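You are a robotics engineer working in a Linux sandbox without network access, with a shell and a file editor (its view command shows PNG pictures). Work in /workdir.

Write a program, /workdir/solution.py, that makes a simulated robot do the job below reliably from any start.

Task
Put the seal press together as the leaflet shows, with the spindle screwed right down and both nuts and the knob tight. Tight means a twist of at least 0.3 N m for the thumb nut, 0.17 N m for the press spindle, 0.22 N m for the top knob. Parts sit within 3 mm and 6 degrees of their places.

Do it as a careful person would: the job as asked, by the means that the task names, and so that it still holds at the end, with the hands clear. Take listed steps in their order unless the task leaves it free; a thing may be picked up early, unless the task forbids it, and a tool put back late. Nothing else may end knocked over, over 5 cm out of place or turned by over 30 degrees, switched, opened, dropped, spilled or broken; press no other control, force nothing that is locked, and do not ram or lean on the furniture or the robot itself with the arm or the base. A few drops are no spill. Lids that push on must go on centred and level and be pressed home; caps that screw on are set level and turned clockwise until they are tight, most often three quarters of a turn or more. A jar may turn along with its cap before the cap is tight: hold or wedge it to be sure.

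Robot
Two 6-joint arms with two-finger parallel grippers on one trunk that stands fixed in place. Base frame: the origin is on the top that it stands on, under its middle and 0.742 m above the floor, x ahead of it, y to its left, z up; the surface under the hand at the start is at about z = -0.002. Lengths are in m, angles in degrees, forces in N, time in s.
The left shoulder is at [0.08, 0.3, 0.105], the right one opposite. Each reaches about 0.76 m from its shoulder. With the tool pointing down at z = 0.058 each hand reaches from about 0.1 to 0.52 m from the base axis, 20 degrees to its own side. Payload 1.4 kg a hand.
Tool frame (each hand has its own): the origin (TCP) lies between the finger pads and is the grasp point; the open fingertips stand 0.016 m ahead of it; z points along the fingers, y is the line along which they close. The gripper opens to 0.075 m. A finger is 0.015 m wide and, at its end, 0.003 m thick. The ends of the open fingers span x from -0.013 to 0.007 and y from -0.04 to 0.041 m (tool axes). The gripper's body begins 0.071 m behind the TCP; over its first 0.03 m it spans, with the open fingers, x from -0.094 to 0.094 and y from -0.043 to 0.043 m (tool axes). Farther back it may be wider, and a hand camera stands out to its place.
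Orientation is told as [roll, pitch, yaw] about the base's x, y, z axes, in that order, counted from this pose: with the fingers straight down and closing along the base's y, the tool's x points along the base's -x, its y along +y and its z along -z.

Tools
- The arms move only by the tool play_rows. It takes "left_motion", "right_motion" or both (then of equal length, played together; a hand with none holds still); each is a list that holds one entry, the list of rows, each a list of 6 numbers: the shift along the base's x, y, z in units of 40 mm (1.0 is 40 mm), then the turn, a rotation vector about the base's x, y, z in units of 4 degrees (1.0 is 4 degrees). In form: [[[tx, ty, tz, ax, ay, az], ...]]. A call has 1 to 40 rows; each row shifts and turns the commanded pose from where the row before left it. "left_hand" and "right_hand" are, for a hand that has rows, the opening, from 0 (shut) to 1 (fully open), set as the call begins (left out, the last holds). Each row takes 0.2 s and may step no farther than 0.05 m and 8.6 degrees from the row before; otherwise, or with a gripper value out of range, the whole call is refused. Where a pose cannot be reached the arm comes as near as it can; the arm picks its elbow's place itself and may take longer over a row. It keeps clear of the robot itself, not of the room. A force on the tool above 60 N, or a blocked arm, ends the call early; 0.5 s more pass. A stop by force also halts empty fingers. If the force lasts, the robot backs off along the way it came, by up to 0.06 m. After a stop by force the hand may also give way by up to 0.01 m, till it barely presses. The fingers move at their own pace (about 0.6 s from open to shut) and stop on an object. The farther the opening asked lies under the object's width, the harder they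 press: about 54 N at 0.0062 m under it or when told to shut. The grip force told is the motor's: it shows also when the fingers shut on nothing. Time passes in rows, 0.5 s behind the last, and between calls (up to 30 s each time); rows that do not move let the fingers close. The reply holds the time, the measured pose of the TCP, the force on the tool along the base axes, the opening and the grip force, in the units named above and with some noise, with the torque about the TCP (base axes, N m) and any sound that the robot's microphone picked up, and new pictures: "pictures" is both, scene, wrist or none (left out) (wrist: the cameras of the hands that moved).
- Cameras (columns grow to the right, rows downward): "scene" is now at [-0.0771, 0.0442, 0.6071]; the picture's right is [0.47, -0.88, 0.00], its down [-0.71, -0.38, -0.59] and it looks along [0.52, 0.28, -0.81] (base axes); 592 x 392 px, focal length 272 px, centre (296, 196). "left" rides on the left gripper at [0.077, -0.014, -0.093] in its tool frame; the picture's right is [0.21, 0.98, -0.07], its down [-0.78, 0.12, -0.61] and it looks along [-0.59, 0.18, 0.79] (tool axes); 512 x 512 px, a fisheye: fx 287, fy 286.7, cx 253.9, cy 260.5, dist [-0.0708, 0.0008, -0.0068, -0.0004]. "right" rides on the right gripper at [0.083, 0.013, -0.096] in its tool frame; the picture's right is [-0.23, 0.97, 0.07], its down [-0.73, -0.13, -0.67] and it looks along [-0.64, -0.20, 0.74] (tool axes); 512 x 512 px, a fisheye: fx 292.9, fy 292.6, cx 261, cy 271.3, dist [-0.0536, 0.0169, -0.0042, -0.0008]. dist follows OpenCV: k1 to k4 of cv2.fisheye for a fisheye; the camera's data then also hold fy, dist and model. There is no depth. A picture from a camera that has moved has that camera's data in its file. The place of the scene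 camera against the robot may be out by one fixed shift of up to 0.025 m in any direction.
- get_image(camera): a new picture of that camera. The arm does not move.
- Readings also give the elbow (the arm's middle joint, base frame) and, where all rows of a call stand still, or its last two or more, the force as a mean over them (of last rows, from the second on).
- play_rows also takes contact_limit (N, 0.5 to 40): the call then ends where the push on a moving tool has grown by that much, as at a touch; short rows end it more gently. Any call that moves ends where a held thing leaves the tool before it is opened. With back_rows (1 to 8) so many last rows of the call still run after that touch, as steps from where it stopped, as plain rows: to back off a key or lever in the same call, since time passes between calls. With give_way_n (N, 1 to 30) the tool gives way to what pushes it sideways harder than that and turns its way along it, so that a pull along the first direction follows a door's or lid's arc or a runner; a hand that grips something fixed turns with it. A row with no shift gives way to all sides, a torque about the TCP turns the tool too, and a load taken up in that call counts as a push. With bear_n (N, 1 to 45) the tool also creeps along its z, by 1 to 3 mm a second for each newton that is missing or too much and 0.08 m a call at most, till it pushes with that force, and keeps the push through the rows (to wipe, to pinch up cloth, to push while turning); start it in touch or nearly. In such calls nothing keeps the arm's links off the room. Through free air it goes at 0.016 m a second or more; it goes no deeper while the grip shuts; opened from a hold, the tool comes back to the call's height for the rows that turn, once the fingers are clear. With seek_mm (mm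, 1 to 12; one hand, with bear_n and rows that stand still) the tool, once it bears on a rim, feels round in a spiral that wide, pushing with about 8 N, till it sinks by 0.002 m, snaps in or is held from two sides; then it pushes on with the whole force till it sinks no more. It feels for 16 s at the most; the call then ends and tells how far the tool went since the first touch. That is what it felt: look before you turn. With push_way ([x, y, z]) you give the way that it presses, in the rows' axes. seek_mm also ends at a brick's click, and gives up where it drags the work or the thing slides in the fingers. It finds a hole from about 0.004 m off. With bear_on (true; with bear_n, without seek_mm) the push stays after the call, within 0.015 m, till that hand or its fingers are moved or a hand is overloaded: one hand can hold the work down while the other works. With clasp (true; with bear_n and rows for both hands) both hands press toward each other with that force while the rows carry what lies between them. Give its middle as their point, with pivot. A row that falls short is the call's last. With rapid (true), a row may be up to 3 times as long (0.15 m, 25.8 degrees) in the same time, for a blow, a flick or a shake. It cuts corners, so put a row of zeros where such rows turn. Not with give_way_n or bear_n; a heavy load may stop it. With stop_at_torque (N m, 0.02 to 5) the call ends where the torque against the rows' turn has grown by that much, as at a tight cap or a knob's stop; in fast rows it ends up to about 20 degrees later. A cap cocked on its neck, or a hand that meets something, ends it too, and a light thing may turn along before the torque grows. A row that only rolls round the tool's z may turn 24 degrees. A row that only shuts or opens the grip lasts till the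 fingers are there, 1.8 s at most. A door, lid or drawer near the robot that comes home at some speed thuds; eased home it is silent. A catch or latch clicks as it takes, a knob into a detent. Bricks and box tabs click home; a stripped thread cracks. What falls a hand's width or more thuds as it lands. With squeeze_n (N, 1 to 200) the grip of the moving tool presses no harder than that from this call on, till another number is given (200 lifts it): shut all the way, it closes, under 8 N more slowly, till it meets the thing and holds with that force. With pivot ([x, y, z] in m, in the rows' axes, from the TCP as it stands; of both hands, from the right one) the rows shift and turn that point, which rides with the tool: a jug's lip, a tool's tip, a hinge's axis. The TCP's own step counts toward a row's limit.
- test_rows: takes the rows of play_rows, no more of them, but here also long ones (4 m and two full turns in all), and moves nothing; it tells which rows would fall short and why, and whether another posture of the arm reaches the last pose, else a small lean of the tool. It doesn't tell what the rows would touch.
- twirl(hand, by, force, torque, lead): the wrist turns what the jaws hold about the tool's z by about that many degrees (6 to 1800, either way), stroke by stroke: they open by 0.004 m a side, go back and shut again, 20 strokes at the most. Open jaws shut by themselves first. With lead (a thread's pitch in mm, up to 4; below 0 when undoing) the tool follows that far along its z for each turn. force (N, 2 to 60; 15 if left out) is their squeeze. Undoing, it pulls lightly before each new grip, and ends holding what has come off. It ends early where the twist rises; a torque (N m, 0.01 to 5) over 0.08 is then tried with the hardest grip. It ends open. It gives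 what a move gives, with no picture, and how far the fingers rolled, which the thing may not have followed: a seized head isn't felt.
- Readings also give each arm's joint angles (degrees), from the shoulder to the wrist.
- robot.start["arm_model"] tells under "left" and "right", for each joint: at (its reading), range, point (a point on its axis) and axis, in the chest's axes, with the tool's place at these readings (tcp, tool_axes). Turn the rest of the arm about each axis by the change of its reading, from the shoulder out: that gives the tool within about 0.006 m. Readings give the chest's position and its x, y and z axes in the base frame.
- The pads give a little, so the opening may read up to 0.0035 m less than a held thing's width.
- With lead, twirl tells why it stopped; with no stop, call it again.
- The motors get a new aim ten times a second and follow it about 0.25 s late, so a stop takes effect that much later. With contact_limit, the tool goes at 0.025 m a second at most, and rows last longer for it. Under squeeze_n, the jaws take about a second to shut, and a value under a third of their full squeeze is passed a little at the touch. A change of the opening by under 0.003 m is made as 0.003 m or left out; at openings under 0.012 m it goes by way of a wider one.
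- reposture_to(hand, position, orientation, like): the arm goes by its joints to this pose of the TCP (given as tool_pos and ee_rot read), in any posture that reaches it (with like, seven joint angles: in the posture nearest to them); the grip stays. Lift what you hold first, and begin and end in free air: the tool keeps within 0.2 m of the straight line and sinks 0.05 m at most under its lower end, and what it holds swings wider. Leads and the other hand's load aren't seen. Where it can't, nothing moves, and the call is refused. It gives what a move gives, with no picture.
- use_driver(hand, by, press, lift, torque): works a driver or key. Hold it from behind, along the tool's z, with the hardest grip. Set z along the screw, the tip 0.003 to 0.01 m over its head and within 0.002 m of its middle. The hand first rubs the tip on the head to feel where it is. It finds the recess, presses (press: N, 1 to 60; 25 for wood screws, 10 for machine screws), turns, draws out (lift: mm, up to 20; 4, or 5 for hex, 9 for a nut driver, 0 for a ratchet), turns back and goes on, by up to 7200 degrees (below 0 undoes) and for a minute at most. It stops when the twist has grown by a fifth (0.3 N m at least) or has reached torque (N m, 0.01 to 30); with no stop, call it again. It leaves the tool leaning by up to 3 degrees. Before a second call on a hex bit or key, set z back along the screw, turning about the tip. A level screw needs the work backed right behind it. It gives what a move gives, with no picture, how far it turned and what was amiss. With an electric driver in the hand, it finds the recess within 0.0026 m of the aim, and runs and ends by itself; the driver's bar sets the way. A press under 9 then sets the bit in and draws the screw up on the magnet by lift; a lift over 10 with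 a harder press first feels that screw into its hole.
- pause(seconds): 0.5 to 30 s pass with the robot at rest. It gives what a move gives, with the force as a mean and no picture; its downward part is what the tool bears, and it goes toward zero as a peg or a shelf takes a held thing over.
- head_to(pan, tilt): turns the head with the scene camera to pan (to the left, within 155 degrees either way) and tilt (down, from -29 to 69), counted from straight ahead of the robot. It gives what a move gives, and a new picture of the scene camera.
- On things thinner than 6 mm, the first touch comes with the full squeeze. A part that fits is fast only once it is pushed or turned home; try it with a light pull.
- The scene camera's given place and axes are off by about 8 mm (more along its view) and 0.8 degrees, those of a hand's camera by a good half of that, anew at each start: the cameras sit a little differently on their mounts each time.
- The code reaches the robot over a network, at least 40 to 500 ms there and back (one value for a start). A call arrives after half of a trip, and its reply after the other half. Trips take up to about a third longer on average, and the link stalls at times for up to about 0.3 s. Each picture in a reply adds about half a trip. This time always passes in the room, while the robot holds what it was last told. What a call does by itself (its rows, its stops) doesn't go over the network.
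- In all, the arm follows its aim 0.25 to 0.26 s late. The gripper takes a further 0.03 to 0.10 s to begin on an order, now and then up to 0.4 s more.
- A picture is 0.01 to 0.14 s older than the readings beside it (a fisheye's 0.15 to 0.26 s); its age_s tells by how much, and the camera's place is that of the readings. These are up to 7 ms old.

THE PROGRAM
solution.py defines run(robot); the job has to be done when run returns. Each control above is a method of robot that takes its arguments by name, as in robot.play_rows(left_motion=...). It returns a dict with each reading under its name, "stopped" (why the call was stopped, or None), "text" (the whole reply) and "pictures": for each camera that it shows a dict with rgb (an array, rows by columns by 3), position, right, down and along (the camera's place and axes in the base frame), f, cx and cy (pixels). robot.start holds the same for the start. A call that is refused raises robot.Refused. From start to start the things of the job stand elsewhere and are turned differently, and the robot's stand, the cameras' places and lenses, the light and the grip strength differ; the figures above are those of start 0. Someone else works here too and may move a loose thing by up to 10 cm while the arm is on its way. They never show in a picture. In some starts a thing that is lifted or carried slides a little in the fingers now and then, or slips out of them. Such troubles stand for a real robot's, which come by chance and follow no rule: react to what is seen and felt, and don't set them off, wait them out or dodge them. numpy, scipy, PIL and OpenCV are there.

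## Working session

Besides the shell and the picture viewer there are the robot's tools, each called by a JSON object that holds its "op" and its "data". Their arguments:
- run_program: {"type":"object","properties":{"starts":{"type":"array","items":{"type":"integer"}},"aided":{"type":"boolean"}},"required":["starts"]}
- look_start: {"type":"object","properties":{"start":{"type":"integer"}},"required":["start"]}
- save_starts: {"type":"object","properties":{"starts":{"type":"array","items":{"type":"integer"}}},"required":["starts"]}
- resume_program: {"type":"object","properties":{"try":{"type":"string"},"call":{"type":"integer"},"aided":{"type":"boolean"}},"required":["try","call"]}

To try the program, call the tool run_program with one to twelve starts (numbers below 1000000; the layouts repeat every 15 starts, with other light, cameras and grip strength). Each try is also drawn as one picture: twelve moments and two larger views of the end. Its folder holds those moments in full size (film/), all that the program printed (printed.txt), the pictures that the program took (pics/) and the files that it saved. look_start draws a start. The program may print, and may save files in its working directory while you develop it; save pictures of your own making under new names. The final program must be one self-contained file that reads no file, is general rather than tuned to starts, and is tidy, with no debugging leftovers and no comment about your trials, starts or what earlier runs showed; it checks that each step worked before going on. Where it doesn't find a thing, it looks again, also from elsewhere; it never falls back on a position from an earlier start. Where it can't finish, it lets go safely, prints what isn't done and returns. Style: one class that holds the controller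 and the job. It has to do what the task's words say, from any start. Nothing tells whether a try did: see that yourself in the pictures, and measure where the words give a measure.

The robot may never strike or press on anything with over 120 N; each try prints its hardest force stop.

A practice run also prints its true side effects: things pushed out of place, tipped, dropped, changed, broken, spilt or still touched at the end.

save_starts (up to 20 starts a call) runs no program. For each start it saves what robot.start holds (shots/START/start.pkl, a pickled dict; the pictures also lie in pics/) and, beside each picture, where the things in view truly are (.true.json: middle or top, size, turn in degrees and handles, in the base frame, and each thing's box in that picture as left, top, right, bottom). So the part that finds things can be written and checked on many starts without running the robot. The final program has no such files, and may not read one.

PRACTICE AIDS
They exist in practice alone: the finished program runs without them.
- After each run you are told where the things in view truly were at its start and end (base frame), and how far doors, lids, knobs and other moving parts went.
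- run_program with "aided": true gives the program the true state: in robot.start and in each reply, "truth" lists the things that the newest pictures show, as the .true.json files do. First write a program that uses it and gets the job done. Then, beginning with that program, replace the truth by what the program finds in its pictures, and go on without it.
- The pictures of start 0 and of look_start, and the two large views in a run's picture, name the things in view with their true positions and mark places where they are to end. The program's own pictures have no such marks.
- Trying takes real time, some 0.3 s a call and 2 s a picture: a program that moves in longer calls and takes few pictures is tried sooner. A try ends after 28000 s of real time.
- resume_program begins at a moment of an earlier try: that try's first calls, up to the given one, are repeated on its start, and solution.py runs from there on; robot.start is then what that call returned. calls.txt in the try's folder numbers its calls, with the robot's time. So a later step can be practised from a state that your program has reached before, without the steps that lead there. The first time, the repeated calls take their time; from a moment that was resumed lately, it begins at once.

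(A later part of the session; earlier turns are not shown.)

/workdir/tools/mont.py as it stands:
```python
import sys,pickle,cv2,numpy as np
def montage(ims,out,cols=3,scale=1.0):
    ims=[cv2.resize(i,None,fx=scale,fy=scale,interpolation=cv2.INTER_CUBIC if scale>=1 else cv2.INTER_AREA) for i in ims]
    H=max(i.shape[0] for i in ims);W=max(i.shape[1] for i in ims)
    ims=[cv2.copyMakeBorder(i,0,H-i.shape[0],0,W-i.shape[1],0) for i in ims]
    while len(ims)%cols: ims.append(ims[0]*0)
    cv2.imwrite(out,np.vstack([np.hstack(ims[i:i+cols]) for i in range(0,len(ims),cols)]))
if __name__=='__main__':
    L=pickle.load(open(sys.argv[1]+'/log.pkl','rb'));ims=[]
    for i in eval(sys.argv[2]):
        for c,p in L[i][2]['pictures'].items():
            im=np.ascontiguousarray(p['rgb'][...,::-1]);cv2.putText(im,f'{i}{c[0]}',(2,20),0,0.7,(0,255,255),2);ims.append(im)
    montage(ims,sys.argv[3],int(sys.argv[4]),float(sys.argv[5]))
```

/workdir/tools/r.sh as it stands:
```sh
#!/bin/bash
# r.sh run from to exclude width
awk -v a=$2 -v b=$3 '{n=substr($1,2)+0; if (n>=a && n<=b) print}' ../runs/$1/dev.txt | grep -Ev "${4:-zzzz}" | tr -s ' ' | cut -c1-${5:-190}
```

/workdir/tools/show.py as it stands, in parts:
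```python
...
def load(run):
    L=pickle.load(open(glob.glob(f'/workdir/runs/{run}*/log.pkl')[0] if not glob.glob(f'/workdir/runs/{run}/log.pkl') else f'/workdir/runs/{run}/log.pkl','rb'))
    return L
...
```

```bash
cd /workdir && sed -n 222,266p src/70_job.py; cat src/20_shapes.py | sed -n 1,90p
```

```text
    def turning(self, thing, place):
        """How the working arm can get a long part from its side or its back onto its foot, if there is room for it:
        poses of the tool for a light grip, in which the part swivels, and then for a firm one."""
        arm, kind, options = self.worker, thing.kind, []
        if kind in ROUND or place[2, 2] > 0.5 or is_leaning(kind, place):
            return None
        if place[2, 2] > -0.5:  # tilted over its lower edge
            edge = shift(y=-np.sign(place[2, 1]) * PARTS[kind].width / 2 * self.mm)
            tilts = -np.sign(place[2, 1]) * np.linspace(0, np.arccos(place[2, 2]) - 37 * DEG, 6)
            places = place @ edge @ turn(X, tilts) @ inverse(edge)
            options = [(places[:1] @ grasp, places @ grasp, places) for grasp in self.grasps(kind, place)[0]]
        else:  # raised by one end, swung through and laid down end over end
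            middle, arc = carry(place, Z * MIDDLES[kind] * self.size), np.linspace(0, np.pi / 2, 7)
            rest = self.table_height + MIDDLES[kind] * self.size + 0.003 - middle[2]
            along = np.r_[60, 60, 78 - 138 * np.sin(arc)] * self.mm
            up = np.r_[0, rest + 160 * self.mm * np.cos([0, *arc])]
            slopes = turn(Y, np.minimum(np.pi / 2 - arc, 55 * DEG))
            for end, spin, lean in product((0, np.pi), (0, np.pi), np.arange(-22, 78, 11)):
                frame = shift(*middle) @ turn(Z, heading(place[:, 0]) + end)
                leans = np.clip(np.r_[lean, lean, [lean - 55] * 7], -30 - 250 * up, 30 + 250 * up) * DEG
                tools = frame @ shift(along, 0, up) @ turn(Y, leans) @ turn(Z, spin) @ DOWN @ shift(z=-0.006)
                places = frame @ shift(along, 0, up)[2:] @ slopes @ shift(0.06, 0, -MIDDLES[kind])
                options.append((tools[:2], tools[2:], places))
        light, firm, places = map(np.array, zip(*options))
        tools = np.concatenate([light, firm], 1)
        grasps = inverse(place) @ tools[:, 0]
        cost = self.rate(arm, np.vstack(tools), 0.005 * Z, self.span(thing, grasps[0]) + 0.004, thing)
        cost = cost.reshape(len(tools), -1).max(1) + self.rate_grasps(arm, thing, place, grasps) + 3 * tools[:, 0, 2, 2]
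        for index in np.argsort(cost)[:np.isfinite(cost).sum()]:
            if self.room_for(arm, thing, places[index]).min() > 0:
                return light[index], firm[index]
        return None

    def turn_over(self, thing, legs):
        arm = self.worker
        self.reach_for(arm, thing, inverse(self.place(thing)) @ legs[0][0])
        aside = shift(*(self.tool(arm) - legs[0][0])[:2, 3])
        for squeeze, tools in zip((14, 40), legs):
            self.grip(arm, 0, squeeze)
            postures = [self.nearest_posture(arm, tool) for tool in aside @ tools]
            self.glide(arm, spread_rows([arm.aim, *postures], 0.3), rows=3)
        self.grip(arm, arm.width + 0.008)
        self.move_by(arm, -0.035 * self.tool(arm)[:3, 2])
        self.lose(thing, self.place(thing))


# ---------------------------------------------------------------- shapes (in mm, for a kit of size 1)

def solid(paint, corners, spacing=2.2):
    """A convex solid with its faces' planes and with points strung along its edges."""
    corners = np.asarray(corners, float) * MM
    hull = ConvexHull(corners, qhull_options="Qt C-1e-9")
    planes, face = np.unique(hull.equations.round(7), axis=0, return_inverse=True)
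    face = face.ravel()
    marks = []
    for (index, triangle), side in product(enumerate(hull.simplices), range(3)):
        faces = face[index], face[hull.neighbors[index, side]]
        if faces[0] < faces[1]:
            start, end = corners[np.delete(triangle, side)]
            count = int(norm(end - start) / (spacing * MM)) + 1
            run = (end - start) / count
            marks += [[*(start + run * (step + 0.5)), *run, *faces] for step in range(count)]
    marks = np.array(marks)
    middle = corners.mean(0)
    return Record(paint=paint, corners=corners, middle=middle, radius=norm(corners - middle).max(), planes=planes,
                  points=marks[:, :3], runs=marks[:, 3:6], faces=marks[:, 6:].astype(int))


def lathe(paint, profile, x=0, y=0, sides=24):
    angles = np.arange(sides) * 2 * np.pi / sides
    gain = 3 / (2 + np.cos(np.pi / sides))
    return solid(paint, [[x + gain * r * np.cos(a), y + gain * r * np.sin(a), z] for r, z in profile for a in angles])


def disc(paint, radius, z, x=0, y=0, sides=24):
    return lathe(paint, [(radius, z - 0.05), (radius, z + 0.05)], x, y, sides)


def box(paint, length, width, low, high, x=0, y=0, spacing=2.2):
    return solid(paint, list(product((x - length / 2, x + length / 2), (y - width / 2, y + width / 2), (low, high))),
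                 spacing)


def moved(shape, frame, size=1.0):
    grown = frame @ np.diag([size, size, size, 1])
    result = []
    for part in shape:
        normals = part.planes[:, :3] @ frame[:3, :3].T
        result.append(Record(paint=part.paint, corners=carry(grown, part.corners), middle=carry(grown, part.middle),
                             planes=np.c_[normals, size * part.planes[:, 3] - normals @ frame[:3, 3]],
                             radius=size * part.radius, points=carry(grown, part.points),
                             runs=part.runs @ grown[:3, :3].T, faces=part.faces))
    return result


def finger(side):
    cuts = [[(x, side * y, z) for x in (6.5, back) for y in (inner, outer)] for z, back, inner, outer in
            ((13.6, -5.5, -0.17, 2.87), (-12.3, -28.2, 0.54, 7.5), (-55.3, -68.6, 4, 25.4), (-66, -68.6, 4, 25.4))]
    return [solid("finger", cuts[0] + cuts[1]), solid("finger", cuts[1] + cuts[2] + cuts[3])]


POSTS = (-62, 62)
BALL = [(15 * np.sin(a), 12 - 14.9 * np.cos(a)) for a in (np.arange(8) + 0.5) * np.pi / 8]
FINGERS = {side: finger(side) for side in (-1, 1)}
SHAPES = {
    "base": [box("green", 219.8, 89.6, 0.7, 14.7),
             disc("steel", 27.9, 21.9, sides=36), disc("green", 20.7, 22, sides=36),
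             *(disc("steel", 5.4, 19.2, x, y, 12) for x in (-98.1, 98.1) for y in (-32.1, 32.1)),
             *(lathe("steel", [(6.9, 22), (6.9, 83.7), (5.9, 84.7)], x, sides=16) for x in POSTS),
             *(lathe("steel", [(3.9, 84.7), (3.9, 108.1), (3.1, 108.9)], x, sides=16) for x in POSTS)],
    "die": [lathe("copper", [(19.5, 0), (20, 1), (20, 17.2), (19.2, 18)], sides=32)],
    "sleeve": [lathe("red", [(12.5, 0), (12.5, 34)]), disc("hole", 7.5, 34)],
    "plate": [box("polish", 156, 41.6, 14.2, 28.3), lathe("black", [(10.9, 28.3), (10.9, 34)]),
              lathe("brass", [(19.8, 0), (19.8, 14.2)]),
              *(disc("hole", 7.8, z, x) for x in POSTS for z in (14.2, 28.3))],
    "bridge": [box("green", 156, 35.7, 0, 18.1), lathe("brass", [(14.9, 18.1), (14.9, 22.3)]), disc("hole", 8.6, 22.3),
               disc("hole", 8.6, 0), *(disc("hole", 4.8, z, x, sides=12) for x in POSTS for z in (0, 18.1))],
    "nut": [lathe("brass", [(13.5, 5.3), (14.2, 6), (14.2, 15.3), (13.5, 16)], sides=32),
            lathe("brass", [(8, 0), (8, 5.3)]), disc("hole", 4.2, 0, sides=12)],
    "spindle": [lathe("steel", [(15.1, 29.8), (15.8, 30.5), (15.8, 49.2), (15.1, 49.9)], sides=32),
                lathe("thread", [(7.3, 0), (7.3, 29.8)], sides=16), box("square", 11.3, 11.3, 49.9, 58.4),
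                lathe("square", [(3.8, 58.4), (3.8, 66.2), (3.2, 66.8)], sides=16)],
    "fly arm": [box("black", 146, 15.8, 0, 9.8), box("black", 25.9, 25.9, 0, 9.9),
                *(lathe("brass", BALL, x, sides=18) for x in (-82, 82))],
    "knob": [lathe("black", [(10, 10.6), (14.4, 11.8), (14.4, 23), (13.4, 24.6), (6, 28)]),
             lathe("black", [(9.8, 0), (9.8, 10.6)])],
    "block": [box("wood", 60, 60, 0, 35.4)],
}
PALE = ("steel", "thread", "square", "polish", "wood")  # paints that may look much like the table
ROUND = ("die", "sleeve", "nut", "knob", "spindle")
```

```bash
cd /workdir/tools && ./r.sh 043_start113 1217 1345 "see (cand|base|nut|sleeve|plate|bridge|die|knob|spindle|block)|fingers \[|height_on_seat|not found|> " 200 | head -70; cat show.py | head -40
```

```text
[1217 2503s] FOUND fly arm True face 80 sc 0.76 col 0.76 len 544 chi 21 [364. -286. 6.] err [-0.7 0.1 4.4] true [0.364 -0.29 0.003] yaw 174.0 tilt 106
[1217 2503s] < locate None w 74.7 F [3.8 0.1 0.7] M [-0.03 -0.02 -0.02] tcp [364. -283.2 97.4] [0.364 -0.29 0.003] yaw 174.0 tilt 106
[1217 2503s] < staging (right,[-4.9 12.6 4.6],[365.2 -311.8 6.3]) w 74.7 F [3.8 0.1 0.7] M [-0.03 -0.02 -0.02] tcp [364. -283.2 97.4] [0.364 -0.29 0.003] yaw 174.0 tilt 106
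[1219 2529s] see fly arm OK sc 0.74 sh 1.00 len 550 d 0.23 chi 4 [0.3 -2.3 -0.6 -2.7 -0.1 0.8] err [-0.6 0.2 3.8] true [0.364 -0.29 0.003] yaw 174.0 tilt 106
[1222 2535s] see fly arm OK sc 0.48 sh 1.00 len 572 d 0.17 chi 4 [-1.2 0.4 -1.5 0.1 0.1 -0.7] err [-0.9 1.4 4.2] true [0.364 -0.29 0.003] yaw 174.0 tilt 106
[1224 2538s] see fly arm OK sc 0.49 sh 1.00 len 575 d 0.16 chi 0 [-0.4 0.3 -0.7 0.2 0.1 -0.1] err [-1.1 2. 4.3] true [0.364 -0.29 0.003] yaw 174.0 tilt 106
[1228 2543s] < seize None w 9.2 F [-1.3 -1.1 0.9] M [0.04 0.04 0.02] tcp [359.7 -275.5 16.] part [-156.2 82.1 10.6] tilt [-34.8 42.7] yaw -141.0 [0.365 -0.288 0.006] yaw 175.0 tilt 74
[1230 2546s] see fly arm held OK sc 0.84 sh 0.67 len 388 d 0.15 chi 8 [0.5 1.8 0. -1.1 0.5 0.4] err [-1.1 2.1 2.8] true [0.348 -0.278 0.033] yaw 175.0 tilt 75
[1230 2546s] < take None w 9.2 F [0.8 -0.6 -5.7] M [0.09 -0.03 0.09] tcp [343.1 -265.1 43.8] part [-135.4 86.3 42.1] tilt [-35.6 42.2] yaw -140.3 [0.348 -0.278 0.033] yaw 175.0 tilt 75
[1232 2550s] < hover None w 9.2 F [-0.1 2.3 -0.9] M [0.01 0.14 -0.06] tcp [361.3 -312.5 25.8] part [-184.5 107.6 22.8] tilt [-40.2 39.6] yaw -134.6 [0.368 -0.322 0.014] yaw -179.0 tilt 81
[1239 2558s] < let_go None w 21.1 F [-0.2 0.1 -3.0] M [0.0 -0.05 -0.01] tcp [370. -312.6 63.2]
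[1239 2558s] < put_down None w 21.1 F [-0.2 0.1 -3.0] M [0.0 -0.05 -0.01] tcp [370. -312.6 63.2]
[1241 2562s] FOUND fly arm True face 80 sc 0.82 col 0.80 len 556 chi 2 [366. -317. 8.] err [-0.8 0.9 3.6] true [0.367 -0.322 0.005] yaw -179.0 tilt 80
[1241 2562s] < locate None w 74.4 F [-3.3 1.7 0.2] M [-0.08 -0.05 0.02] tcp [362.6 -319.7 97.3] [0.367 -0.322 0.005] yaw -179.0 tilt 80
[1241 2562s] < staging (right,[-0. 12.3 4.6],[386.4 -337.9 6.2]) w 74.4 F [-3.3 1.7 0.2] M [-0.08 -0.05 0.02] tcp [362.6 -319.7 97.3] [0.367 -0.322 0.005] yaw -179.0 tilt 80
[1243 2587s] see fly arm OK sc 0.84 sh 1.00 len 555 d 0.23 chi 0 [0.2 0.7 -0.1 0.1 0.1 -0.4] err [-0.7 0.9 3.8] true [0.367 -0.322 0.005] yaw -179.0 tilt 80
[1246 2591s] see fly arm OK sc 0.83 sh 1.00 len 703 d 0.18 chi 22 [0.7 -1.7 0.8 -2.9 -0.1 0.7] err [-0.3 0.6 3.2] true [0.367 -0.322 0.005] yaw -179.0 tilt 80
[1248 2594s] see fly arm OK sc 0.85 sh 1.00 len 728 d 0.17 chi 35 [-0.1 -1.5 0.4 -3.4 0. 0.7] err [-0.7 0.7 2.5] true [0.367 -0.322 0.005] yaw -179.0 tilt 80
[1252 2599s] < seize None w 9.2 F [-0.6 -0.1 -0.3] M [0.04 0.12 -0.02] tcp [366.7 -311.8 17.5] part [-183.9 107.2 12.6] tilt [-40.5 39.3] yaw -134.0 [0.368 -0.323 0.005] yaw -179.0 tilt 80
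[1254 2601s] STOPPED play_rows stopped in row 1 (right hand): the held thing left the tool; the commanded pose is now the measured one
[1254 2601s] !!! TROUBLE the fly arm is not in the fingers @ fit>prepare>make_ready>take>sight_load>check_grip
[1260 2608s] === MARK recovered cpu 664 wall 3041
[1262 2610s] FOUND fly arm True face 0 sc 0.95 col 0.82 len 565 chi 3 [371. -295. 3.] err [-1.4 -0.4 4.5] true [0.372 -0.295 0.003] yaw -176.0 tilt 0
[1264 2638s] FOUND fly arm True face 0 sc 0.96 col 0.75 len 548 chi 3 [371. -295. 3.] err [-0.9 -0.3 4.2] true [0.372 -0.295 0.003] yaw -176.0 tilt 0
[1264 2638s] < locate None w 74.7 F [1.5 -0.3 -0.4] M [-0.06 0.02 -0.03] tcp [370.3 -292.6 92.1] [0.372 -0.295 0.003] yaw -176.0 tilt 0
[1264 2638s] < make_ready [-0. 0. 15.8] w 74.7 F [1.5 -0.3 -0.4] M [-0.06 0.02 -0.03] tcp [370.3 -292.6 92.1] [0.372 -0.295 0.003] yaw -176.0 tilt 0
[1270 2671s] see fly arm OK sc 0.69 sh 0.66 len 285 d 0.31 chi 4 [-0.1 0.9 -1.7 0.7 0.1 -0.1] err [-0.9 0.1 3.] true [0.372 -0.295 0.003] yaw -176.0 tilt 0
[1272 2674s] see fly arm no sc 0.78 sh 0.21 len 101 d 0.30 chi -1 [-0.6 -0.5 -0.4 0.4 0.1 -0.3] err [-0.9 0.2 3.] true [0.372 -0.295 0.003] yaw -176.0 tilt 0
[1275 2681s] see fly arm OK sc 0.95 sh 1.00 len 726 d 0.18 chi 2 [-0.3 -1.1 -0.2 -1.2 -0.2 0.] err [-1.2 -0.5 2.9] true [0.372 -0.295 0.003] yaw -176.0 tilt 0
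[1277 2684s] see fly arm OK sc 0.93 sh 1.00 len 753 d 0.17 chi 5 [0.2 -0.2 0.3 -1.8 -0.2 0.] err [-1.2 -0.4 3.] true [0.372 -0.295 0.003] yaw -176.0 tilt 0
[1281 2689s] < seize None w 23.7 F [-4.1 -1.1 1.5] M [0.09 -0.08 -0.01] tcp [371.3 -294.5 9.9] part [-176.2 92.4 -0.1] tilt [0. 0.] yaw -131.7 [0.372 -0.296 0.003] yaw -176.0 tilt 0
[1282 2690s] STOPPED play_rows stopped in row 4 (right hand): the held thing left the tool; the commanded pose is now the measured one
[1282 2690s] !!! TROUBLE the right arm stopped in row 4 (right hand): the held thing left the tool; the commanded pose is now the measured one @ fit>take>move_by>glide
[1288 2697s] === MARK recovered cpu 712 wall 3147
[1290 2700s] FOUND fly arm True face 0 sc 0.96 col 0.80 len 562 chi 3 [377. -296. 3.] err [-1.3 0.4 4.] true [0.378 -0.296 0.003] yaw -173.0 tilt 0
[1292 2726s] FOUND fly arm True face 0 sc 0.96 col 0.83 len 574 chi 3 [377. -296. 3.] err [-1.1 0.3 4.1] true [0.378 -0.296 0.003] yaw -173.0 tilt 0
[1292 2726s] < locate None w 75.1 F [3.4 0.7 0.7] M [0.01 0.05 -0.02] tcp [376.6 -296.2 92.6] [0.378 -0.296 0.003] yaw -173.0 tilt 0
[1292 2726s] < make_ready [-0. 0. 15.8] w 75.1 F [3.4 0.7 0.7] M [0.01 0.05 -0.02] tcp [376.6 -296.2 92.6] [0.378 -0.296 0.003] yaw -173.0 tilt 0
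[1298 2758s] see fly arm OK sc 0.86 sh 0.69 len 288 d 0.31 chi 3 [0. 0.9 -1.3 0.9 -0.1 -0.2] err [-1.1 0.8 3.] true [0.378 -0.296 0.003] yaw -173.0 tilt 0
[1300 2761s] see fly arm no sc 0.78 sh 0.24 len 113 d 0.30 chi -1 [-0.5 -0.4 -0.4 0.5 0.1 -0.2] err [-1.1 0.8 2.9] true [0.378 -0.296 0.003] yaw -173.0 tilt 0
[1303 2768s] see fly arm OK sc 0.94 sh 1.00 len 731 d 0.18 chi 3 [-0.1 -0.8 0.3 -1.6 -0.1 0.] err [-1.2 0.4 3.] true [0.378 -0.296 0.003] yaw -173.0 tilt 0
[1305 2771s] see fly arm OK sc 0.94 sh 1.00 len 749 d 0.17 chi 5 [0. -0.6 -0.1 -1.8 -0.1 0.1] err [-1.3 0.3 2.8] true [0.378 -0.296 0.003] yaw -173.0 tilt 0
[1309 2776s] < seize None w 23.7 F [-1.3 0.3 2.3] M [-0.04 -0.11 0.03] tcp [376.7 -293.9 8.7] part [-180.2 87.6 -0.2] tilt [0.1 0.1] yaw -128.3 [0.378 -0.295 0.003] yaw -173.0 tilt 0
[1311 2778s] see fly arm held OK sc 0.95 sh 0.83 len 660 d 0.15 chi 15 [0.2 -0.7 0.1 -3.2 0. 0.3] err [-1.1 0.3 3.3] true [0.38 -0.295 0.036] yaw -173.0 tilt 1
[1311 2778s] < take None w 23.7 F [-0.7 -0.3 -4.7] M [0.06 -0.01 -0.04] tcp [378.8 -294.5 42.2] part [-182.9 86.4 36.1] tilt [1.3 -0.4] yaw -128.0 [0.38 -0.295 0.036] yaw -173.0 tilt 1
[1313 2782s] see fly arm held OK sc 0.81 sh 0.83 len 659 d 0.15 chi 1 [-0. 0.3 0.3 0.7 0.2 -0.] err [0.1 0.9 3.1] true [0.315 -0.122 0.147] yaw 159.0 tilt 0
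[1313 2782s] < bring [-0.9 -0.1 117.1] w 23.7 F [-4.7 -2.0 -5.9] M [0.02 -0.06 0.04] tcp [315.2 -121.3 152.9] part [-1.4 1.4 156.4] tilt [0. -0.4] yaw -156.2 [0.315 -0.122 0.147] yaw 159.0 tilt 0
[1315 2786s] see fly arm held OK sc 0.84 sh 0.83 len 657 d 0.15 chi 2 [-0. 0.2 0.1 1.3 0. -0.] err [0.3 1. 4.1] true [0.316 -0.121 0.137] yaw 158.0 tilt 1
[1317 2788s] see fly arm held OK sc 0.83 sh 0.83 len 658 d 0.15 chi 1 [0. 0.1 -0. 1. 0. -0.] err [0.5 0.3 3.4] true [0.315 -0.119 0.139] yaw 159.0 tilt 0
[1318 2790s] < hover None w 23.7 F [4.5 1.3 -0.9] M [-0.07 0.01 0.05] tcp [315.9 -120.5 144.6] part [-1.3 0.2 147.5] tilt [0.1 -0.] yaw -156.9 [0.316 -0.121 0.138] yaw 159.0 tilt 0
[1323 2795s] < pass_gate [-0.9 -0.1 117.1] w 23.7 F [4.9 2.6 -2.3] M [-0.04 0.01 0.03] tcp [315.4 -120. 134.8] part [-0.5 0.2 137.] tilt [-0. -0.] yaw -157.0 [0.316 -0.121 0.129] yaw 159.0 tilt 0
[1325 2798s] see fly arm held OK sc 0.82 sh 0.83 len 658 d 0.15 chi 1 [0. 0.1 -0.1 0.9 -0.1 -0.] err [-0.5 1.4 3.4] true [0.317 -0.121 0.131] yaw 159.0 tilt 0
[1327 2801s] see fly arm held OK sc 0.83 sh 0.83 len 660 d 0.15 chi 0 [-0. 0.1 -0. 0.6 0. -0.] err [0.1 0.1 3.5] true [0.316 -0.119 0.131] yaw 159.0 tilt 0
[1329 2805s] < hover None w 23.7 F [4.2 1.7 -2.4] M [-0.05 0.05 0.05] tcp [316.1 -119.6 136.9] part [-0.9 -0.6 139.1] tilt [-0. 0.] yaw -156.5 [0.317 -0.121 0.131] yaw 159.0 tilt 0
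[1334 2810s] < pass_gate [-0.9 -0.1 117.1] w 23.7 F [5.0 2.1 -1.5] M [-0.06 0.02 0.02] tcp [315.3 -119.7 128.1] part [-0.2 0.1 129.7] tilt [-0.2 0.1] yaw -156.7 [0.316 -0.121 0.122] yaw 159.0 tilt 0
[1338 2814s] < push_home None w 23.7 F [0.5 0.6 -2.3] M [-0.03 0.0 -0.02] tcp [315.9 -119.4 127.5] part [-0.5 -0.7 129.] tilt [-0.2 0.3] yaw -156.8 [0.316 -0.12 0.122] yaw 159.0 tilt 0
[1340 2816s] < let_go None w 35.9 F [-4.7 -1.8 -3.3] M [-0.02 -0.03 0.0] tcp [313.9 -118.1 157.9]
[1340 2816s] < set_on None w 35.9 F [-4.7 -1.8 -3.3] M [-0.02 -0.03 0.0] tcp [313.9 -118.1 157.9] [0.316 -0.12 0.121] yaw 159.0 tilt 0
[1342 2820s] see fly arm OK sc 0.78 sh 0.94 len 621 d 0.19 chi 2 [-1. -1.1 0.3 -0.5 -0. -0.2] err [-0.8 0. 2.2] true [0.316 -0.12 0.121] yaw 159.0 tilt 0
[1342 2820s] === MARK knob cpu 759 wall 3303
[1342 2820s] k 0.9227 table [-5.6] base [315.23 -119.52 -6.3] 135.29
[1342 2820s] right off [0.11 -0.23 -0.21 -0.19 -1.21 0.37] shift [-1.7 2.99 1.35] give [0.02 0.04 0.45 2.57] play [-0.02 0.01 -0.02 0.03 0.05 0.01] mount [0.95 6.7 -0.94 -0.23 0.27 0.33]
[1344 2824s] see fly arm no sc 0.70 sh 0.23 len 119 d 0.23 chi -1 [-0. -0.1 1.1 -1.5 -0.1 0.] err [-0.8 0. 2.2] true [0.316 -0.12 0.121] yaw 159.0 tilt 0
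[1344 2824s] FOUND knob True face 0 sc 0.98 col 0.72 len 125 chi 0 [252. -239. 10.] err [-0.3 1. 3.1] true [0.252 -0.24 0.004] yaw 144.0 tilt 0
[1344 2824s] < locate None w 74.7 F [2.3 1.1 1.0] M [0.03 0.04 -0.05] tcp [253.2 -240.2 102.8] [0.252 -0.24 0.004] yaw 144.0 tilt 0
[1344 2824s] < make_ready [-1. -0.2 24.6] w 74.7 F [2.3 1.1 1.0] M [0.03 0.04 -0.05] tcp [253.2 -240.2 102.8] [0.252 -0.24 0.004] yaw 144.0 tilt 0
# show.py run "[ids]" [zoom=1] [crop x,y,w,h or -] [cols] [overlay=1]
import sys,pickle,cv2,numpy as np,glob
from mont import montage
def load(run):
    L=pickle.load(open(glob.glob(f'/workdir/runs/{run}*/log.pkl')[0] if not glob.glob(f'/workdir/runs/{run}/log.pkl') else f'/workdir/runs/{run}/log.pkl','rb'))
    return L
def rgb(p):
    if 'rgb' not in p:p['rgb']=cv2.imdecode(p['png'],1) if 'png' in p else cv2.imread(p['file'])[...,::-1].copy()
    return p['rgb']
def draw(r,c,z=1,box=None,overlay=True):
    p=r['pictures'][c];im=np.ascontiguousarray(rgb(p)[...,::-1]);x,y,w,h=box or (0,0,im.shape[1],im.shape[0])
    im=cv2.resize(im[y:y+h,x:x+w],None,fx=z,fy=z,interpolation=cv2.INTER_CUBIC);im=(255*(im/255.)**0.75).astype(np.uint8)
    for f in r.get('fits',[]) if overlay else []:
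        if f['camera']!=c:continue
        for uv,s in zip(f['pixels'],f['support']):
            u,v=((uv-[x,y]+.5)*z-.5).round().astype(int);cv2.circle(im,(int(u),int(v)),int(z>1.5),(0,255,0) if s>.5 and f['ok'] else (0,255,255) if s>.5 else (255,0,255),-1)
    return im
if __name__=='__main__':
    a=sys.argv+[None]*6;L=load(a[1]);ims=[]
    for i in eval(a[2]):
        for c in L[i][2]['pictures']:
            im=draw(L[i][2],c,float(a[3] or 1),eval(a[4]) if a[4] and a[4]!='-' else None,a[6]!='0');cv2.putText(im,f'{i}{c[0]}',(2,20),0,0.7,(0,255,255),2);ims.append(im)
    montage(ims,'/workdir/tmp/a.png',int(a[5] or 3))
```

```bash
cd /workdir/tools && python3 - <<'E'
import pickle,numpy as np
L=pickle.load(open('/workdir/runs/043_start113/log.pkl','rb'))
for i in list(range(936,954))+list(range(1086,1108)):
    n,k,r=L[i]
    print(i,len(k.get('right_motion',[[]])[0]),k.get('right_hand') and round(k.get('right_hand'),2),k.get('squeeze_n'),r['right_tool_pos'],r['right_ee_rot'],r['right_grip_width'],r['right_force'],r['right_ft_torque'])
E
python3 show.py 043_start113 "[931,936,980]" 1 - 3 0
```

```text
936 1 None None [0.4146, -0.3138, 0.0366] [-8.4, 1.0, 1.1] 0.0381 [-5.3, -1.3, 0.2] [0.06, -0.02, -0.05]
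937 2 None None [0.4147, -0.3157, 0.0297] [-8.9, 0.6, 1.2] 0.0381 [2.4, 1.3, 1.3] [0.05, 0.02, -0.02]
938 2 None None [0.4161, -0.3176, 0.0196] [-9.4, 0.0, 1.4] 0.0381 [-0.9, -0.3, 2.0] [0.06, 0.05, -0.01]
939 1 None None [0.4164, -0.3184, 0.0165] [-9.8, -0.2, 1.4] 0.0381 [1.4, -0.2, 1.0] [0.05, 0.05, 0.01]
940 1 0.0 14 [0.4186, -0.3187, 0.0155] [-9.8, -0.7, 1.3] 0.0092 [0.6, 0.5, 0.2] [0.05, 0.01, -0.03]
941 2 None None [0.4191, -0.3165, 0.0164] [-7.3, -0.2, 0.7] 0.0092 [-5.0, -0.1, -3.4] [0.02, -0.03, -0.02]
942 1 0.0 40 [0.4191, -0.3161, 0.0165] [-7.2, 0.0, 0.7] 0.0092 [-5.9, -0.4, -2.8] [-0.01, -0.07, -0.01]
943 3 None None [0.417, -0.3131, 0.0165] [-11.1, 0.8, 0.8] 0.0092 [-4.9, 0.2, -0.5] [0.09, -0.18, 0.05]
944 3 None None [0.416, -0.3093, 0.0156] [-17.4, 0.8, 0.6] 0.0092 [-5.1, -1.3, -2.7] [0.09, -0.03, 0.04]
945 3 None None [0.4151, -0.3074, 0.015] [-24.0, 0.6, 0.3] 0.0092 [-4.6, -0.8, -2.1] [0.1, -0.05, 0.03]
946 3 None None [0.415, -0.3054, 0.014] [-30.7, 1.2, 0.4] 0.0092 [-5.0, -1.4, -0.8] [0.14, -0.08, 0.05]
947 3 None None [0.4146, -0.3031, 0.0127] [-37.8, 1.0, 0.3] 0.0092 [-3.5, -1.2, 1.1] [0.12, -0.05, 0.05]
948 3 None None [0.4141, -0.3016, 0.0112] [-44.6, 0.9, 0.2] 0.0092 [-3.6, -0.9, 0.9] [0.07, -0.08, 0.03]
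949 3 None None [0.4137, -0.2997, 0.0096] [-51.0, 0.7, 0.0] 0.0092 [-3.9, -2.6, 1.0] [0.08, -0.02, 0.02]
950 1 None None [0.4137, -0.2993, 0.0093] [-52.3, 0.8, 0.2] 0.0092 [-3.7, -2.2, 0.7] [0.07, -0.06, -0.01]
951 1 0.23 200 [0.4137, -0.2994, 0.0097] [-52.4, 0.6, 0.2] 0.017 [-0.5, 1.3, 1.6] [0.09, -0.03, -0.04]
952 4 None None [0.4226, -0.2841, 0.0338] [-55.6, -0.4, 1.6] 0.017 [-6.3, -15.9, -7.2] [-0.04, -0.55, 0.96]
953 2 1.0 None [0.4082, -0.2808, 0.039] [-50.7, 1.4, -0.9] 0.0751 [2.8, 1.0, -1.4] [-0.03, -0.08, -0.02]
1086 1 None None [0.3963, -0.3232, 0.0377] [14.2, -0.7, -1.6] 0.0381 [-1.0, 0.1, 1.3] [-0.06, 0.05, -0.01]
1087 2 None None [0.394, -0.3211, 0.0297] [14.1, -0.5, -1.6] 0.0381 [0.2, -1.3, 2.0] [0.04, 0.03, 0.03]
1088 2 None None [0.3938, -0.3185, 0.0183] [13.7, -0.9, -1.4] 0.0381 [0.3, -0.1, 1.9] [0.09, 0.04, 0.02]
1089 1 None None [0.3943, -0.3177, 0.0158] [13.6, -1.1, -1.4] 0.0381 [-0.2, -0.7, 1.4] [0.05, 0.01, 0.06]
1090 1 0.0 14 [0.3949, -0.3171, 0.015] [13.5, -1.0, -1.5] 0.0092 [-3.0, 0.0, 0.9] [0.03, 0.01, 0.01]
1091 2 None None [0.3965, -0.3214, 0.0172] [13.9, -0.8, -0.7] 0.0092 [-5.1, 1.1, -3.1] [-0.06, -0.05, -0.05]
1092 1 0.0 40 [0.3957, -0.3214, 0.017] [14.2, -0.3, -0.8] 0.0092 [-6.1, 0.9, -4.0] [-0.06, -0.06, -0.04]
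1093 3 None None [0.3934, -0.3132, 0.0178] [11.9, 0.3, -1.1] 0.0092 [5.4, -1.1, -3.6] [0.07, 0.02, 0.05]
1094 3 None None [0.3937, -0.31, 0.0181] [5.5, 0.2, -1.2] 0.0092 [5.1, -0.4, -4.2] [0.07, 0.04, 0.04]
1095 3 None None [0.3928, -0.3066, 0.0181] [-0.7, 0.5, -1.2] 0.0092 [2.6, -0.8, -3.4] [0.05, -0.05, 0.03]
1096 3 None None [0.3932, -0.3027, 0.0181] [-6.8, 0.8, -1.5] 0.0092 [-3.1, 0.0, -3.6] [0.05, 0.01, 0.02]
1097 3 None None [0.3931, -0.3002, 0.0178] [-13.1, 0.7, -1.9] 0.0092 [-4.9, -0.9, -3.5] [0.09, -0.02, 0.01]
1098 3 None None [0.393, -0.2972, 0.0166] [-19.5, 0.3, -2.2] 0.0092 [-4.3, -2.0, -3.2] [0.11, -0.03, -0.03]
1099 3 None None [0.3934, -0.2933, 0.0146] [-25.6, 0.4, -2.1] 0.0092 [-4.7, -1.4, -3.8] [0.1, -0.01, 0.06]
1100 3 None None [0.3923, -0.2911, 0.0135] [-31.7, 0.4, -2.6] 0.0092 [-4.7, -1.0, -2.9] [0.1, 0.02, 0.03]
1101 3 None None [0.3927, -0.2874, 0.0113] [-38.1, 0.1, -2.5] 0.0092 [-5.5, -3.2, -2.1] [0.1, -0.03, 0.02]
1102 3 None None [0.3922, -0.2871, 0.0098] [-44.7, 0.0, -3.1] 0.0092 [-3.1, -2.6, -1.6] [0.15, 0.0, -0.02]
1103 3 None None [0.3914, -0.2868, 0.0094] [-50.0, 0.1, -2.6] 0.0092 [-4.2, -4.2, -1.9] [0.25, 0.02, 0.02]
1104 1 0.23 200 [0.3908, -0.2886, 0.0122] [-51.0, 0.1, -2.5] 0.017 [-3.6, -1.6, -1.1] [0.06, -0.03, -0.02]
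1105 4 None None [0.3977, -0.2777, 0.0426] [-56.2, 0.5, 0.3] 0.017 [-7.4, -20.3, -9.1] [-0.02, -0.58, 1.2]
1106 2 None None [0.3901, -0.2821, 0.0323] [-53.9, 1.4, -1.3] 0.017 [3.8, 1.8, -0.9] [0.01, 0.03, 0.03]
1107 1 0.39 200 [0.3899, -0.2815, 0.031] [-53.6, 1.7, -1.2] 0.0292 [-0.6, 0.1, 0.4] [0.09, -0.02, 0.0]
```

View /workdir/tmp/a.png

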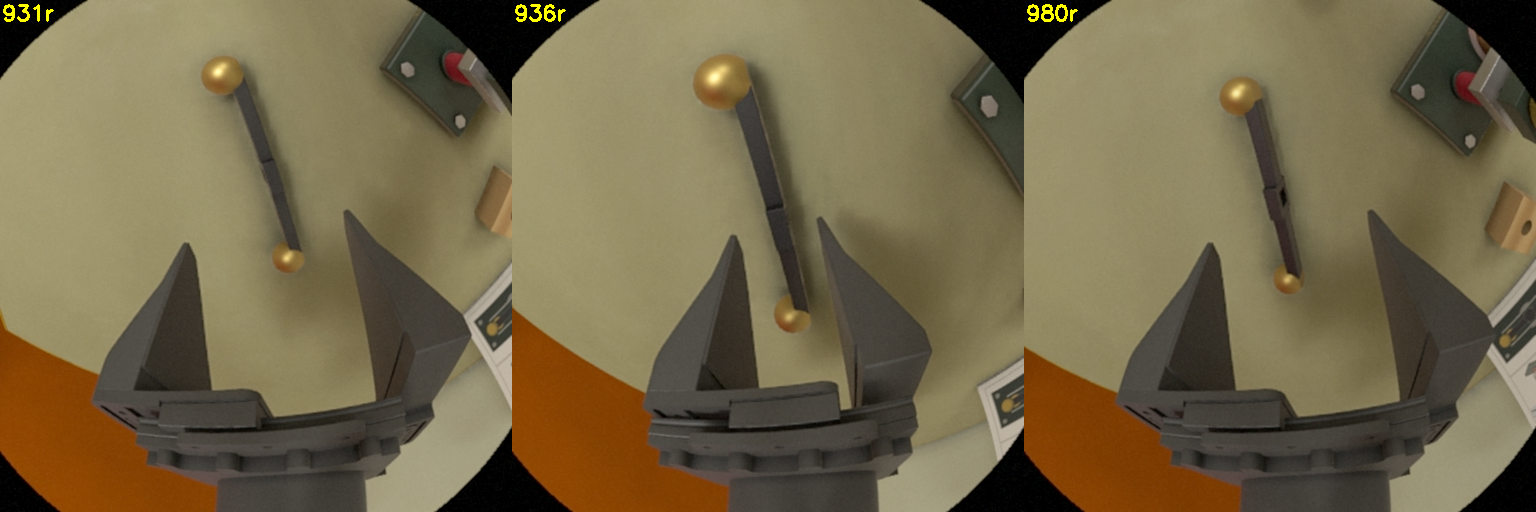

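```bash
cd /workdir/tools && python3 - <<'E'
import pickle,numpy as np
L=pickle.load(open('/workdir/runs/043_start113/log.pkl','rb'))
for i in list(range(946,958))+list(range(1052,1057))+list(range(1102,1108))+list(range(1131,1137)):
    n,k,r=L[i]
    print(i,r['right_joint angles'],r['right_tool_pos'],r['right_ee_rot'],r['right_force'],[l for l in r['text'].split('\n') if 'allow' in l or 'short' in l])
print(np.round(L[952][1]['right_motion'],2))
E
cat ../src/40_arm.py
```

```text
946 [11.2, 37.7, 0.0, 85.7, 64.2, 119.9, 12.6] [0.415, -0.3054, 0.014] [-30.7, 1.2, 0.4] [-5.0, -1.4, -0.8] ["right joints allow a turn about the tool's z of: [100.0, -130.0]"]
947 [13.9, 40.4, 0.0, 84.2, 66.6, 126.3, 16.9] [0.4146, -0.3031, 0.0127] [-37.8, 1.0, 0.3] [-3.5, -1.2, 1.1] ["right joints allow a turn about the tool's z of: [100.0, -140.0]"]
948 [16.1, 43.7, 0.0, 82.3, 69.8, 132.2, 21.6] [0.4141, -0.3016, 0.0112] [-44.6, 0.9, 0.2] [-3.6, -0.9, 0.9] ["right joints allow a turn about the tool's z of: [90.0, -140.0]"]
949 [18.0, 47.6, 0.0, 79.5, 74.2, 137.5, 27.1] [0.4137, -0.2997, 0.0096] [-51.0, 0.7, 0.0] [-3.9, -2.6, 1.0] ["right joints allow a turn about the tool's z of: [90.0, -150.0]"]
950 [18.4, 48.4, 0.0, 79.0, 75.1, 138.5, 28.1] [0.4137, -0.2993, 0.0093] [-52.3, 0.8, 0.2] [-3.7, -2.2, 0.7] ["right joints allow a turn about the tool's z of: [90.0, -150.0]"]
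951 [18.4, 48.4, 0.0, 79.0, 75.2, 138.6, 28.2] [0.4137, -0.2994, 0.0097] [-52.4, 0.6, 0.2] [-0.5, 1.3, 1.6] ["right joints allow a turn about the tool's z of: [90.0, -150.0]"]
952 [21.0, 50.3, 0.0, 71.7, 83.6, 141.2, 32.0] [0.4226, -0.2841, 0.0338] [-55.6, -0.4, 1.6] [-6.3, -15.9, -7.2] ["right joints allow a turn about the tool's z of: [80.0, -160.0]"]
953 [20.3, 47.1, 0.0, 73.8, 84.0, 135.7, 31.2] [0.4082, -0.2808, 0.039] [-50.7, 1.4, -0.9] [2.8, 1.0, -1.4] ["right joints allow a turn about the tool's z of: [80.0, -150.0]"]
954 [19.0, 42.8, 0.0, 77.6, 84.0, 133.1, 29.6] [0.3937, -0.2886, 0.0507] [-48.3, 3.0, -2.1] [5.1, 2.5, -1.1] ["right joints allow a turn about the tool's z of: [90.0, -150.0]"]
955 [17.5, 38.6, 0.0, 80.7, 84.0, 129.9, 27.6] [0.3805, -0.2947, 0.0621] [-45.0, 4.4, -3.4] [4.1, 1.4, 0.1] ["right joints allow a turn about the tool's z of: [90.0, -150.0]"]
956 [15.9, 34.2, 0.0, 84.3, 83.1, 126.8, 25.3] [0.3669, -0.3002, 0.071] [-41.5, 5.4, -4.1] [5.0, 1.6, -0.8] ["right joints allow a turn about the tool's z of: [90.0, -150.0]"]
957 [14.5, 30.1, 0.0, 87.4, 82.9, 123.7, 23.4] [0.3527, -0.3047, 0.0792] [-38.3, 6.5, -4.9] [4.3, 2.3, 0.3] ["right joints allow a turn about the tool's z of: [90.0, -150.0]"]
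1052 [19.0, 43.8, 0.0, 86.0, 72.8, 135.7, 29.3] [0.3916, -0.2958, 0.0098] [-49.8, 0.7, -0.9] [-3.0, -1.4, -1.0] ["right joints allow a turn about the tool's z of: [90.0, -150.0]"]
1053 [19.4, 44.2, 0.0, 86.0, 73.1, 136.7, 30.0] [0.3914, -0.2955, 0.0095] [-51.0, 0.5, -0.6] [-3.0, -1.8, -0.8] ["right joints allow a turn about the tool's z of: [90.0, -150.0]"]
1054 [19.4, 44.3, 0.0, 86.0, 73.3, 136.9, 30.3] [0.3914, -0.296, 0.0097] [-51.2, 0.4, -0.7] [0.8, 0.4, 1.6] ["right joints allow a turn about the tool's z of: [80.0, -150.0]"]
1055 [22.5, 45.4, 0.0, 79.5, 82.5, 137.9, 34.3] [0.3937, -0.2772, 0.0354] [-53.5, 0.5, 0.4] [-5.9, -10.8, -3.9] ["right joints allow a turn about the tool's z of: [80.0, -160.0]"]
1056 [23.0, 42.6, 0.0, 79.8, 82.8, 137.0, 35.0] [0.3932, -0.2721, 0.0481] [-51.8, -1.9, -0.1] [4.8, 2.2, 0.0] ["right joints allow a turn about the tool's z of: [80.0, -160.0]"]
1102 [18.4, 42.4, 0.0, 85.3, 72.3, 130.9, 29.1] [0.3922, -0.2871, 0.0098] [-44.7, 0.0, -3.1] [-3.1, -2.6, -1.6] ["right joints allow a turn about the tool's z of: [90.0, -150.0]"]
1103 [20.0, 45.5, 0.0, 83.3, 75.9, 135.0, 32.9] [0.3914, -0.2868, 0.0094] [-50.0, 0.1, -2.6] [-4.2, -4.2, -1.9] ["right joints allow a turn about the tool's z of: [80.0, -160.0]"]
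1104 [20.0, 45.6, 0.0, 83.1, 76.7, 135.8, 33.4] [0.3908, -0.2886, 0.0122] [-51.0, 0.1, -2.5] [-3.6, -1.6, -1.1] ["right joints allow a turn about the tool's z of: [80.0, -160.0]"]
1105 [22.8, 47.2, 0.0, 76.3, 86.5, 139.9, 36.5] [0.3977, -0.2777, 0.0426] [-56.2, 0.5, 0.3] [-7.4, -20.3, -9.1] ["right joints allow a turn about the tool's z of: [80.0, -160.0]"]
1106 [21.7, 46.2, 0.0, 79.4, 83.6, 137.6, 35.4] [0.3901, -0.2821, 0.0323] [-53.9, 1.4, -1.3] [3.8, 1.8, -0.9] ["right joints allow a turn about the tool's z of: [80.0, -160.0]"]
1107 [21.7, 46.2, 0.0, 79.5, 83.3, 137.2, 35.0] [0.3899, -0.2815, 0.031] [-53.6, 1.7, -1.2] [-0.6, 0.1, 0.4] ["right joints allow a turn about the tool's z of: [80.0, -160.0]"]
1131 [18.6, 44.9, 0.0, 82.0, 75.7, 131.4, 31.5] [0.3941, -0.2852, 0.0098] [-46.2, 0.6, -4.4] [-4.5, -2.2, -0.9] ["right joints allow a turn about the tool's z of: [80.0, -150.0]"]
1132 [19.9, 48.6, 0.0, 79.5, 80.7, 136.0, 34.5] [0.3921, -0.2886, 0.0111] [-52.4, 2.3, -3.3] [-3.8, -6.5, -0.4] ["right joints allow a turn about the tool's z of: [80.0, -160.0]"]
1133 [19.8, 48.7, 0.0, 79.4, 80.8, 136.0, 34.6] [0.3917, -0.2891, 0.0113] [-52.5, 2.3, -3.5] [-0.2, -1.8, -1.8] ["right joints allow a turn about the tool's z of: [80.0, -160.0]"]
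1134 [22.5, 47.9, 0.0, 75.9, 85.1, 143.9, 39.8] [0.4092, -0.2831, 0.0415] [-58.9, -4.7, 0.2] [2.7, -22.3, -15.1] ["right joints allow a turn about the tool's z of: [70.0, -160.0]"]
1135 [21.0, 49.4, 0.0, 75.4, 85.3, 140.4, 36.1] [0.4034, -0.2876, 0.0309] [-56.6, 0.7, -1.0] [0.1, -11.7, -0.6] ["right joints allow a turn about the tool's z of: [80.0, -160.0]"]
1136 [20.9, 49.5, 0.0, 75.4, 85.2, 139.8, 35.9] [0.4024, -0.2876, 0.0297] [-56.0, 1.1, -1.4] [-4.1, -11.6, -1.4] ["right joints allow a turn about the tool's z of: [80.0, -160.0]"]
[[[-0.04  0.16  0.05  0.2   0.06 -0.1 ]
  [-0.    0.23  0.18 -0.02 -0.01 -0.01]
  [-0.    0.23  0.18 -0.02 -0.01 -0.01]
  [-0.    0.12  0.09 -0.01 -0.01 -0.  ]]]


# ---------------------------------------------------------------- the arms

BONES = (((0, 0, 0), Z), ((0.02, 0, 0), Y), ((0, 0, 0.264), Y),  # for each joint: the way to it, and its axis
         ((-0.06, 0, 0.245), Y), ((0, 0, 0.074), -X), ((0, 0, 0), Z))
HAND = shift(0.044, 0, 0.1663)
LIMITS = np.array([[-145, -85, 30, -86, -85, -115], [145, 115, 160, 86, 85, 115]]) * DEG
HOME = np.array([0, 24.8, 73, 82.2, 0, 0]) * DEG
PARKING = np.array([30, -35, 115, 84, 0, 0]) * DEG
MASSES = ((1, 1.2, (0, 0, 0.13)), (2, 0.85, (-0.03, 0, 0.12)), (3, 0.8, (0, 0, 0.066)), (5, 0.5, (0, 0, 0.076)))
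DEAD_BAND = np.array([0.17, 0.29, 0.16, 0.52, 0.47, 0.58]) * DEG  # how far a joint trails its aim
PLAY = np.array([0.11, 0.05, 0.02, 0.04, 0.04, 0.04]) * DEG  # the share of that which the readings don't show
FULL_OPENING = 0.075
BLOCKED = 19  # a force that the joints' friction can't explain
FORK = 0.013  # the opening for pushing a part
STEEPEST = 47 * DEG  # how far the hand may lean where it grips on the table
PALM = [box("finger", 100, 92, -100, -65, -44)]
LIMBS = {1: [box("robot", 76, 90, -35, 300, spacing=20)], 2: [box("robot", 76, 80, -35, 280, -60, spacing=20)],
         3: [box("robot", 130, 76, -30, 110, -25, spacing=20)],
         6: [box("robot", 200, 130, -160, -45, 3, spacing=20), box("robot", 66, 110, -45, 16, -26, spacing=20)]}
NECK = [lathe("robot", [(58, -20), (58, 25)], sides=12), lathe("robot", [(36, 0), (36, 110)], sides=12),
        *moved([lathe("robot", [(26, 0), (26, 450)], sides=12)], shift(z=0.08) @ turn(Y, -19 * DEG))]
TABLE = [box("table", 3000, 3000, -200, 0, spacing=500)]


def beads(start, end, count, radius):
    return np.c_[np.linspace(start, end, count), np.full(count, radius)] * MM


ARM_BEADS = {1: beads((0, 0, 130), (0, 0, 264), 3, 42), 2: beads((-60, 0, 0), (-60, 0, 245), 6, 38),
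             3: beads((-55, 0, 70), (0, 0, 70), 2, 42), 5: beads((0, 0, 25), (0, 0, 60), 2, 36)}
HAND_BEADS = np.vstack([*(beads((-84, y, -64), (-8, y, -79), 4, 14) for y in (-34, -11, 11, 34)),
                        beads((15, 0, -100), (60, 0, -100), 3, 12)])
FINGER_BEADS = np.vstack([beads((5, 1.5, 13), (5, 2, -12), 6, 1.5), beads((-4, 1.5, 13), (-26, 2, -12), 7, 1.5),
                          beads((4, 3, 2), (4, 5, -12), 3, 2.5), beads((-12, 3, 2), (-25, 5, -12), 3, 2.5),
                          *(beads((x, y, -20), (far, out, -56), 5, 4) for x, far in ((2, 2), (-14, -31), (-30, -64))
                            for y, out in ((5, 8), (7, 21)))])


def skeleton(joints):
    """The frames of the six links and of the tool, from the arm's foot."""
    frames = [np.eye(4)]
    for (bone, axis), angle in zip(BONES, np.moveaxis(joints, -1, 0)):
        frames.append(frames[-1] @ shift(*bone) @ turn(axis, angle))
    return frames[1:] + [frames[-1] @ HAND]


def fold(radius, height):
    """Shoulder and elbow angles that put the end of the forearm there."""
    upper, fore = 0.264, np.hypot(0.06, 0.245)
    bend = np.arccos(np.clip((radius ** 2 + height ** 2 - upper ** 2 - fore ** 2) / (2 * upper * fore), -1, 1))
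    shoulder = np.arctan2(radius, height) - np.arctan2(fore * np.sin(bend), upper + fore * np.cos(bend))
    return shoulder, bend + np.arctan2(0.06, 0.245)


def solve_joints(tool):
    wrist = (tool @ inverse(HAND))[..., :3, 3]
    swing = heading(wrist)
    axes = turn(Z, -swing) @ tool
    pitch = np.arctan2(axes[..., 0, 2], axes[..., 2, 2]) % (2 * np.pi)
    lean, roll = np.arcsin(np.clip(axes[..., 1, 2], -1, 1)), np.arctan2(axes[..., 1, 0], axes[..., 1, 1])
    shoulder, elbow = fold(norm(wrist[..., :2]) - 0.02 - 0.074 * np.sin(pitch), wrist[..., 2] - 0.074 * np.cos(pitch))
    return np.stack([swing, shoulder, elbow, pitch - shoulder - elbow, lean, roll], -1)


def joint_room(joints):
    return np.minimum(joints - LIMITS[0], LIMITS[1] - joints).min(-1)


def weight_torques(joints):
    frames, torques = skeleton(joints), np.zeros(np.shape(joints))
    for link, mass, centre in MASSES:
        centre = (frames[link] @ shift(*centre))[..., :3, 3]
        for joint in range(1, min(link, 4) + 1):
            lever, axis = centre - frames[joint][..., :3, 3], frames[joint][..., :3, :3] @ BONES[joint][1]
            torques[..., joint] += 9.81 * mass * (lever[..., 0] * axis[..., 1] - lever[..., 1] * axis[..., 0])
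    return torques


def hoist(joints, height, radius):
    """The posture with the end of the forearm at least that high and at most that far out."""
    radius_now, _, height_now = skeleton(joints * [0, 1, 1, 1, 1, 1])[3][:3, 3]
    shoulder, elbow = fold(min(radius_now, radius) - 0.02, max(height_now, height))
    return np.array([joints[0], shoulder, elbow, min(joints[1:4].sum() - shoulder - elbow, 80 * DEG), *joints[4:]])


def spread_rows(corners, stride=1.0):
    """Postures, one for each row, along straight lines of the joints; they begin and end gently."""
    fine = np.vstack([np.linspace(start, end, 12) for start, end in zip(corners, corners[1:])])
    tools = skeleton(fine)[-1]
    steps = gap(tools[:-1], tools[1:])
    effort = np.r_[0, np.cumsum(np.maximum(norm(steps[:, :3]) / 0.046, norm(steps[:, 3:]) / (7.5 * DEG)))]
    count = int(effort[-1] / stride + min(2.4, 1 + 2 * effort[-1]))
    speed = np.minimum(np.minimum(np.arange(count), np.arange(count)[::-1]) * 0.4 + 0.45, 1)
    marks = np.cumsum(speed) / speed.sum() * effort[-1]
    return np.stack([np.interp(marks, effort, column) for column in fine.T], -1)


def room_between(points, radii, solids, enough=0.04):
    """For each set of beads, its distance from the nearest solid."""
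    room = np.full(points.shape[:-1], enough)
    radii = np.broadcast_to(radii, room.shape)
    low, high = points.min((0, 1)) - enough - radii.max(), points.max((0, 1)) + enough + radii.max()
    for part in solids:
        if (part.corners.max(0) > low).all() and (part.corners.min(0) < high).all():
            near = ((points - part.middle) ** 2) @ np.ones(3) < (part.radius + radii + enough) ** 2
            outside = (points[near] @ part.planes[:, :3].T + part.planes[:, 3]).max(1)
            room[near] = np.minimum(room[near], outside - radii[near])
    return room.min(1)
```

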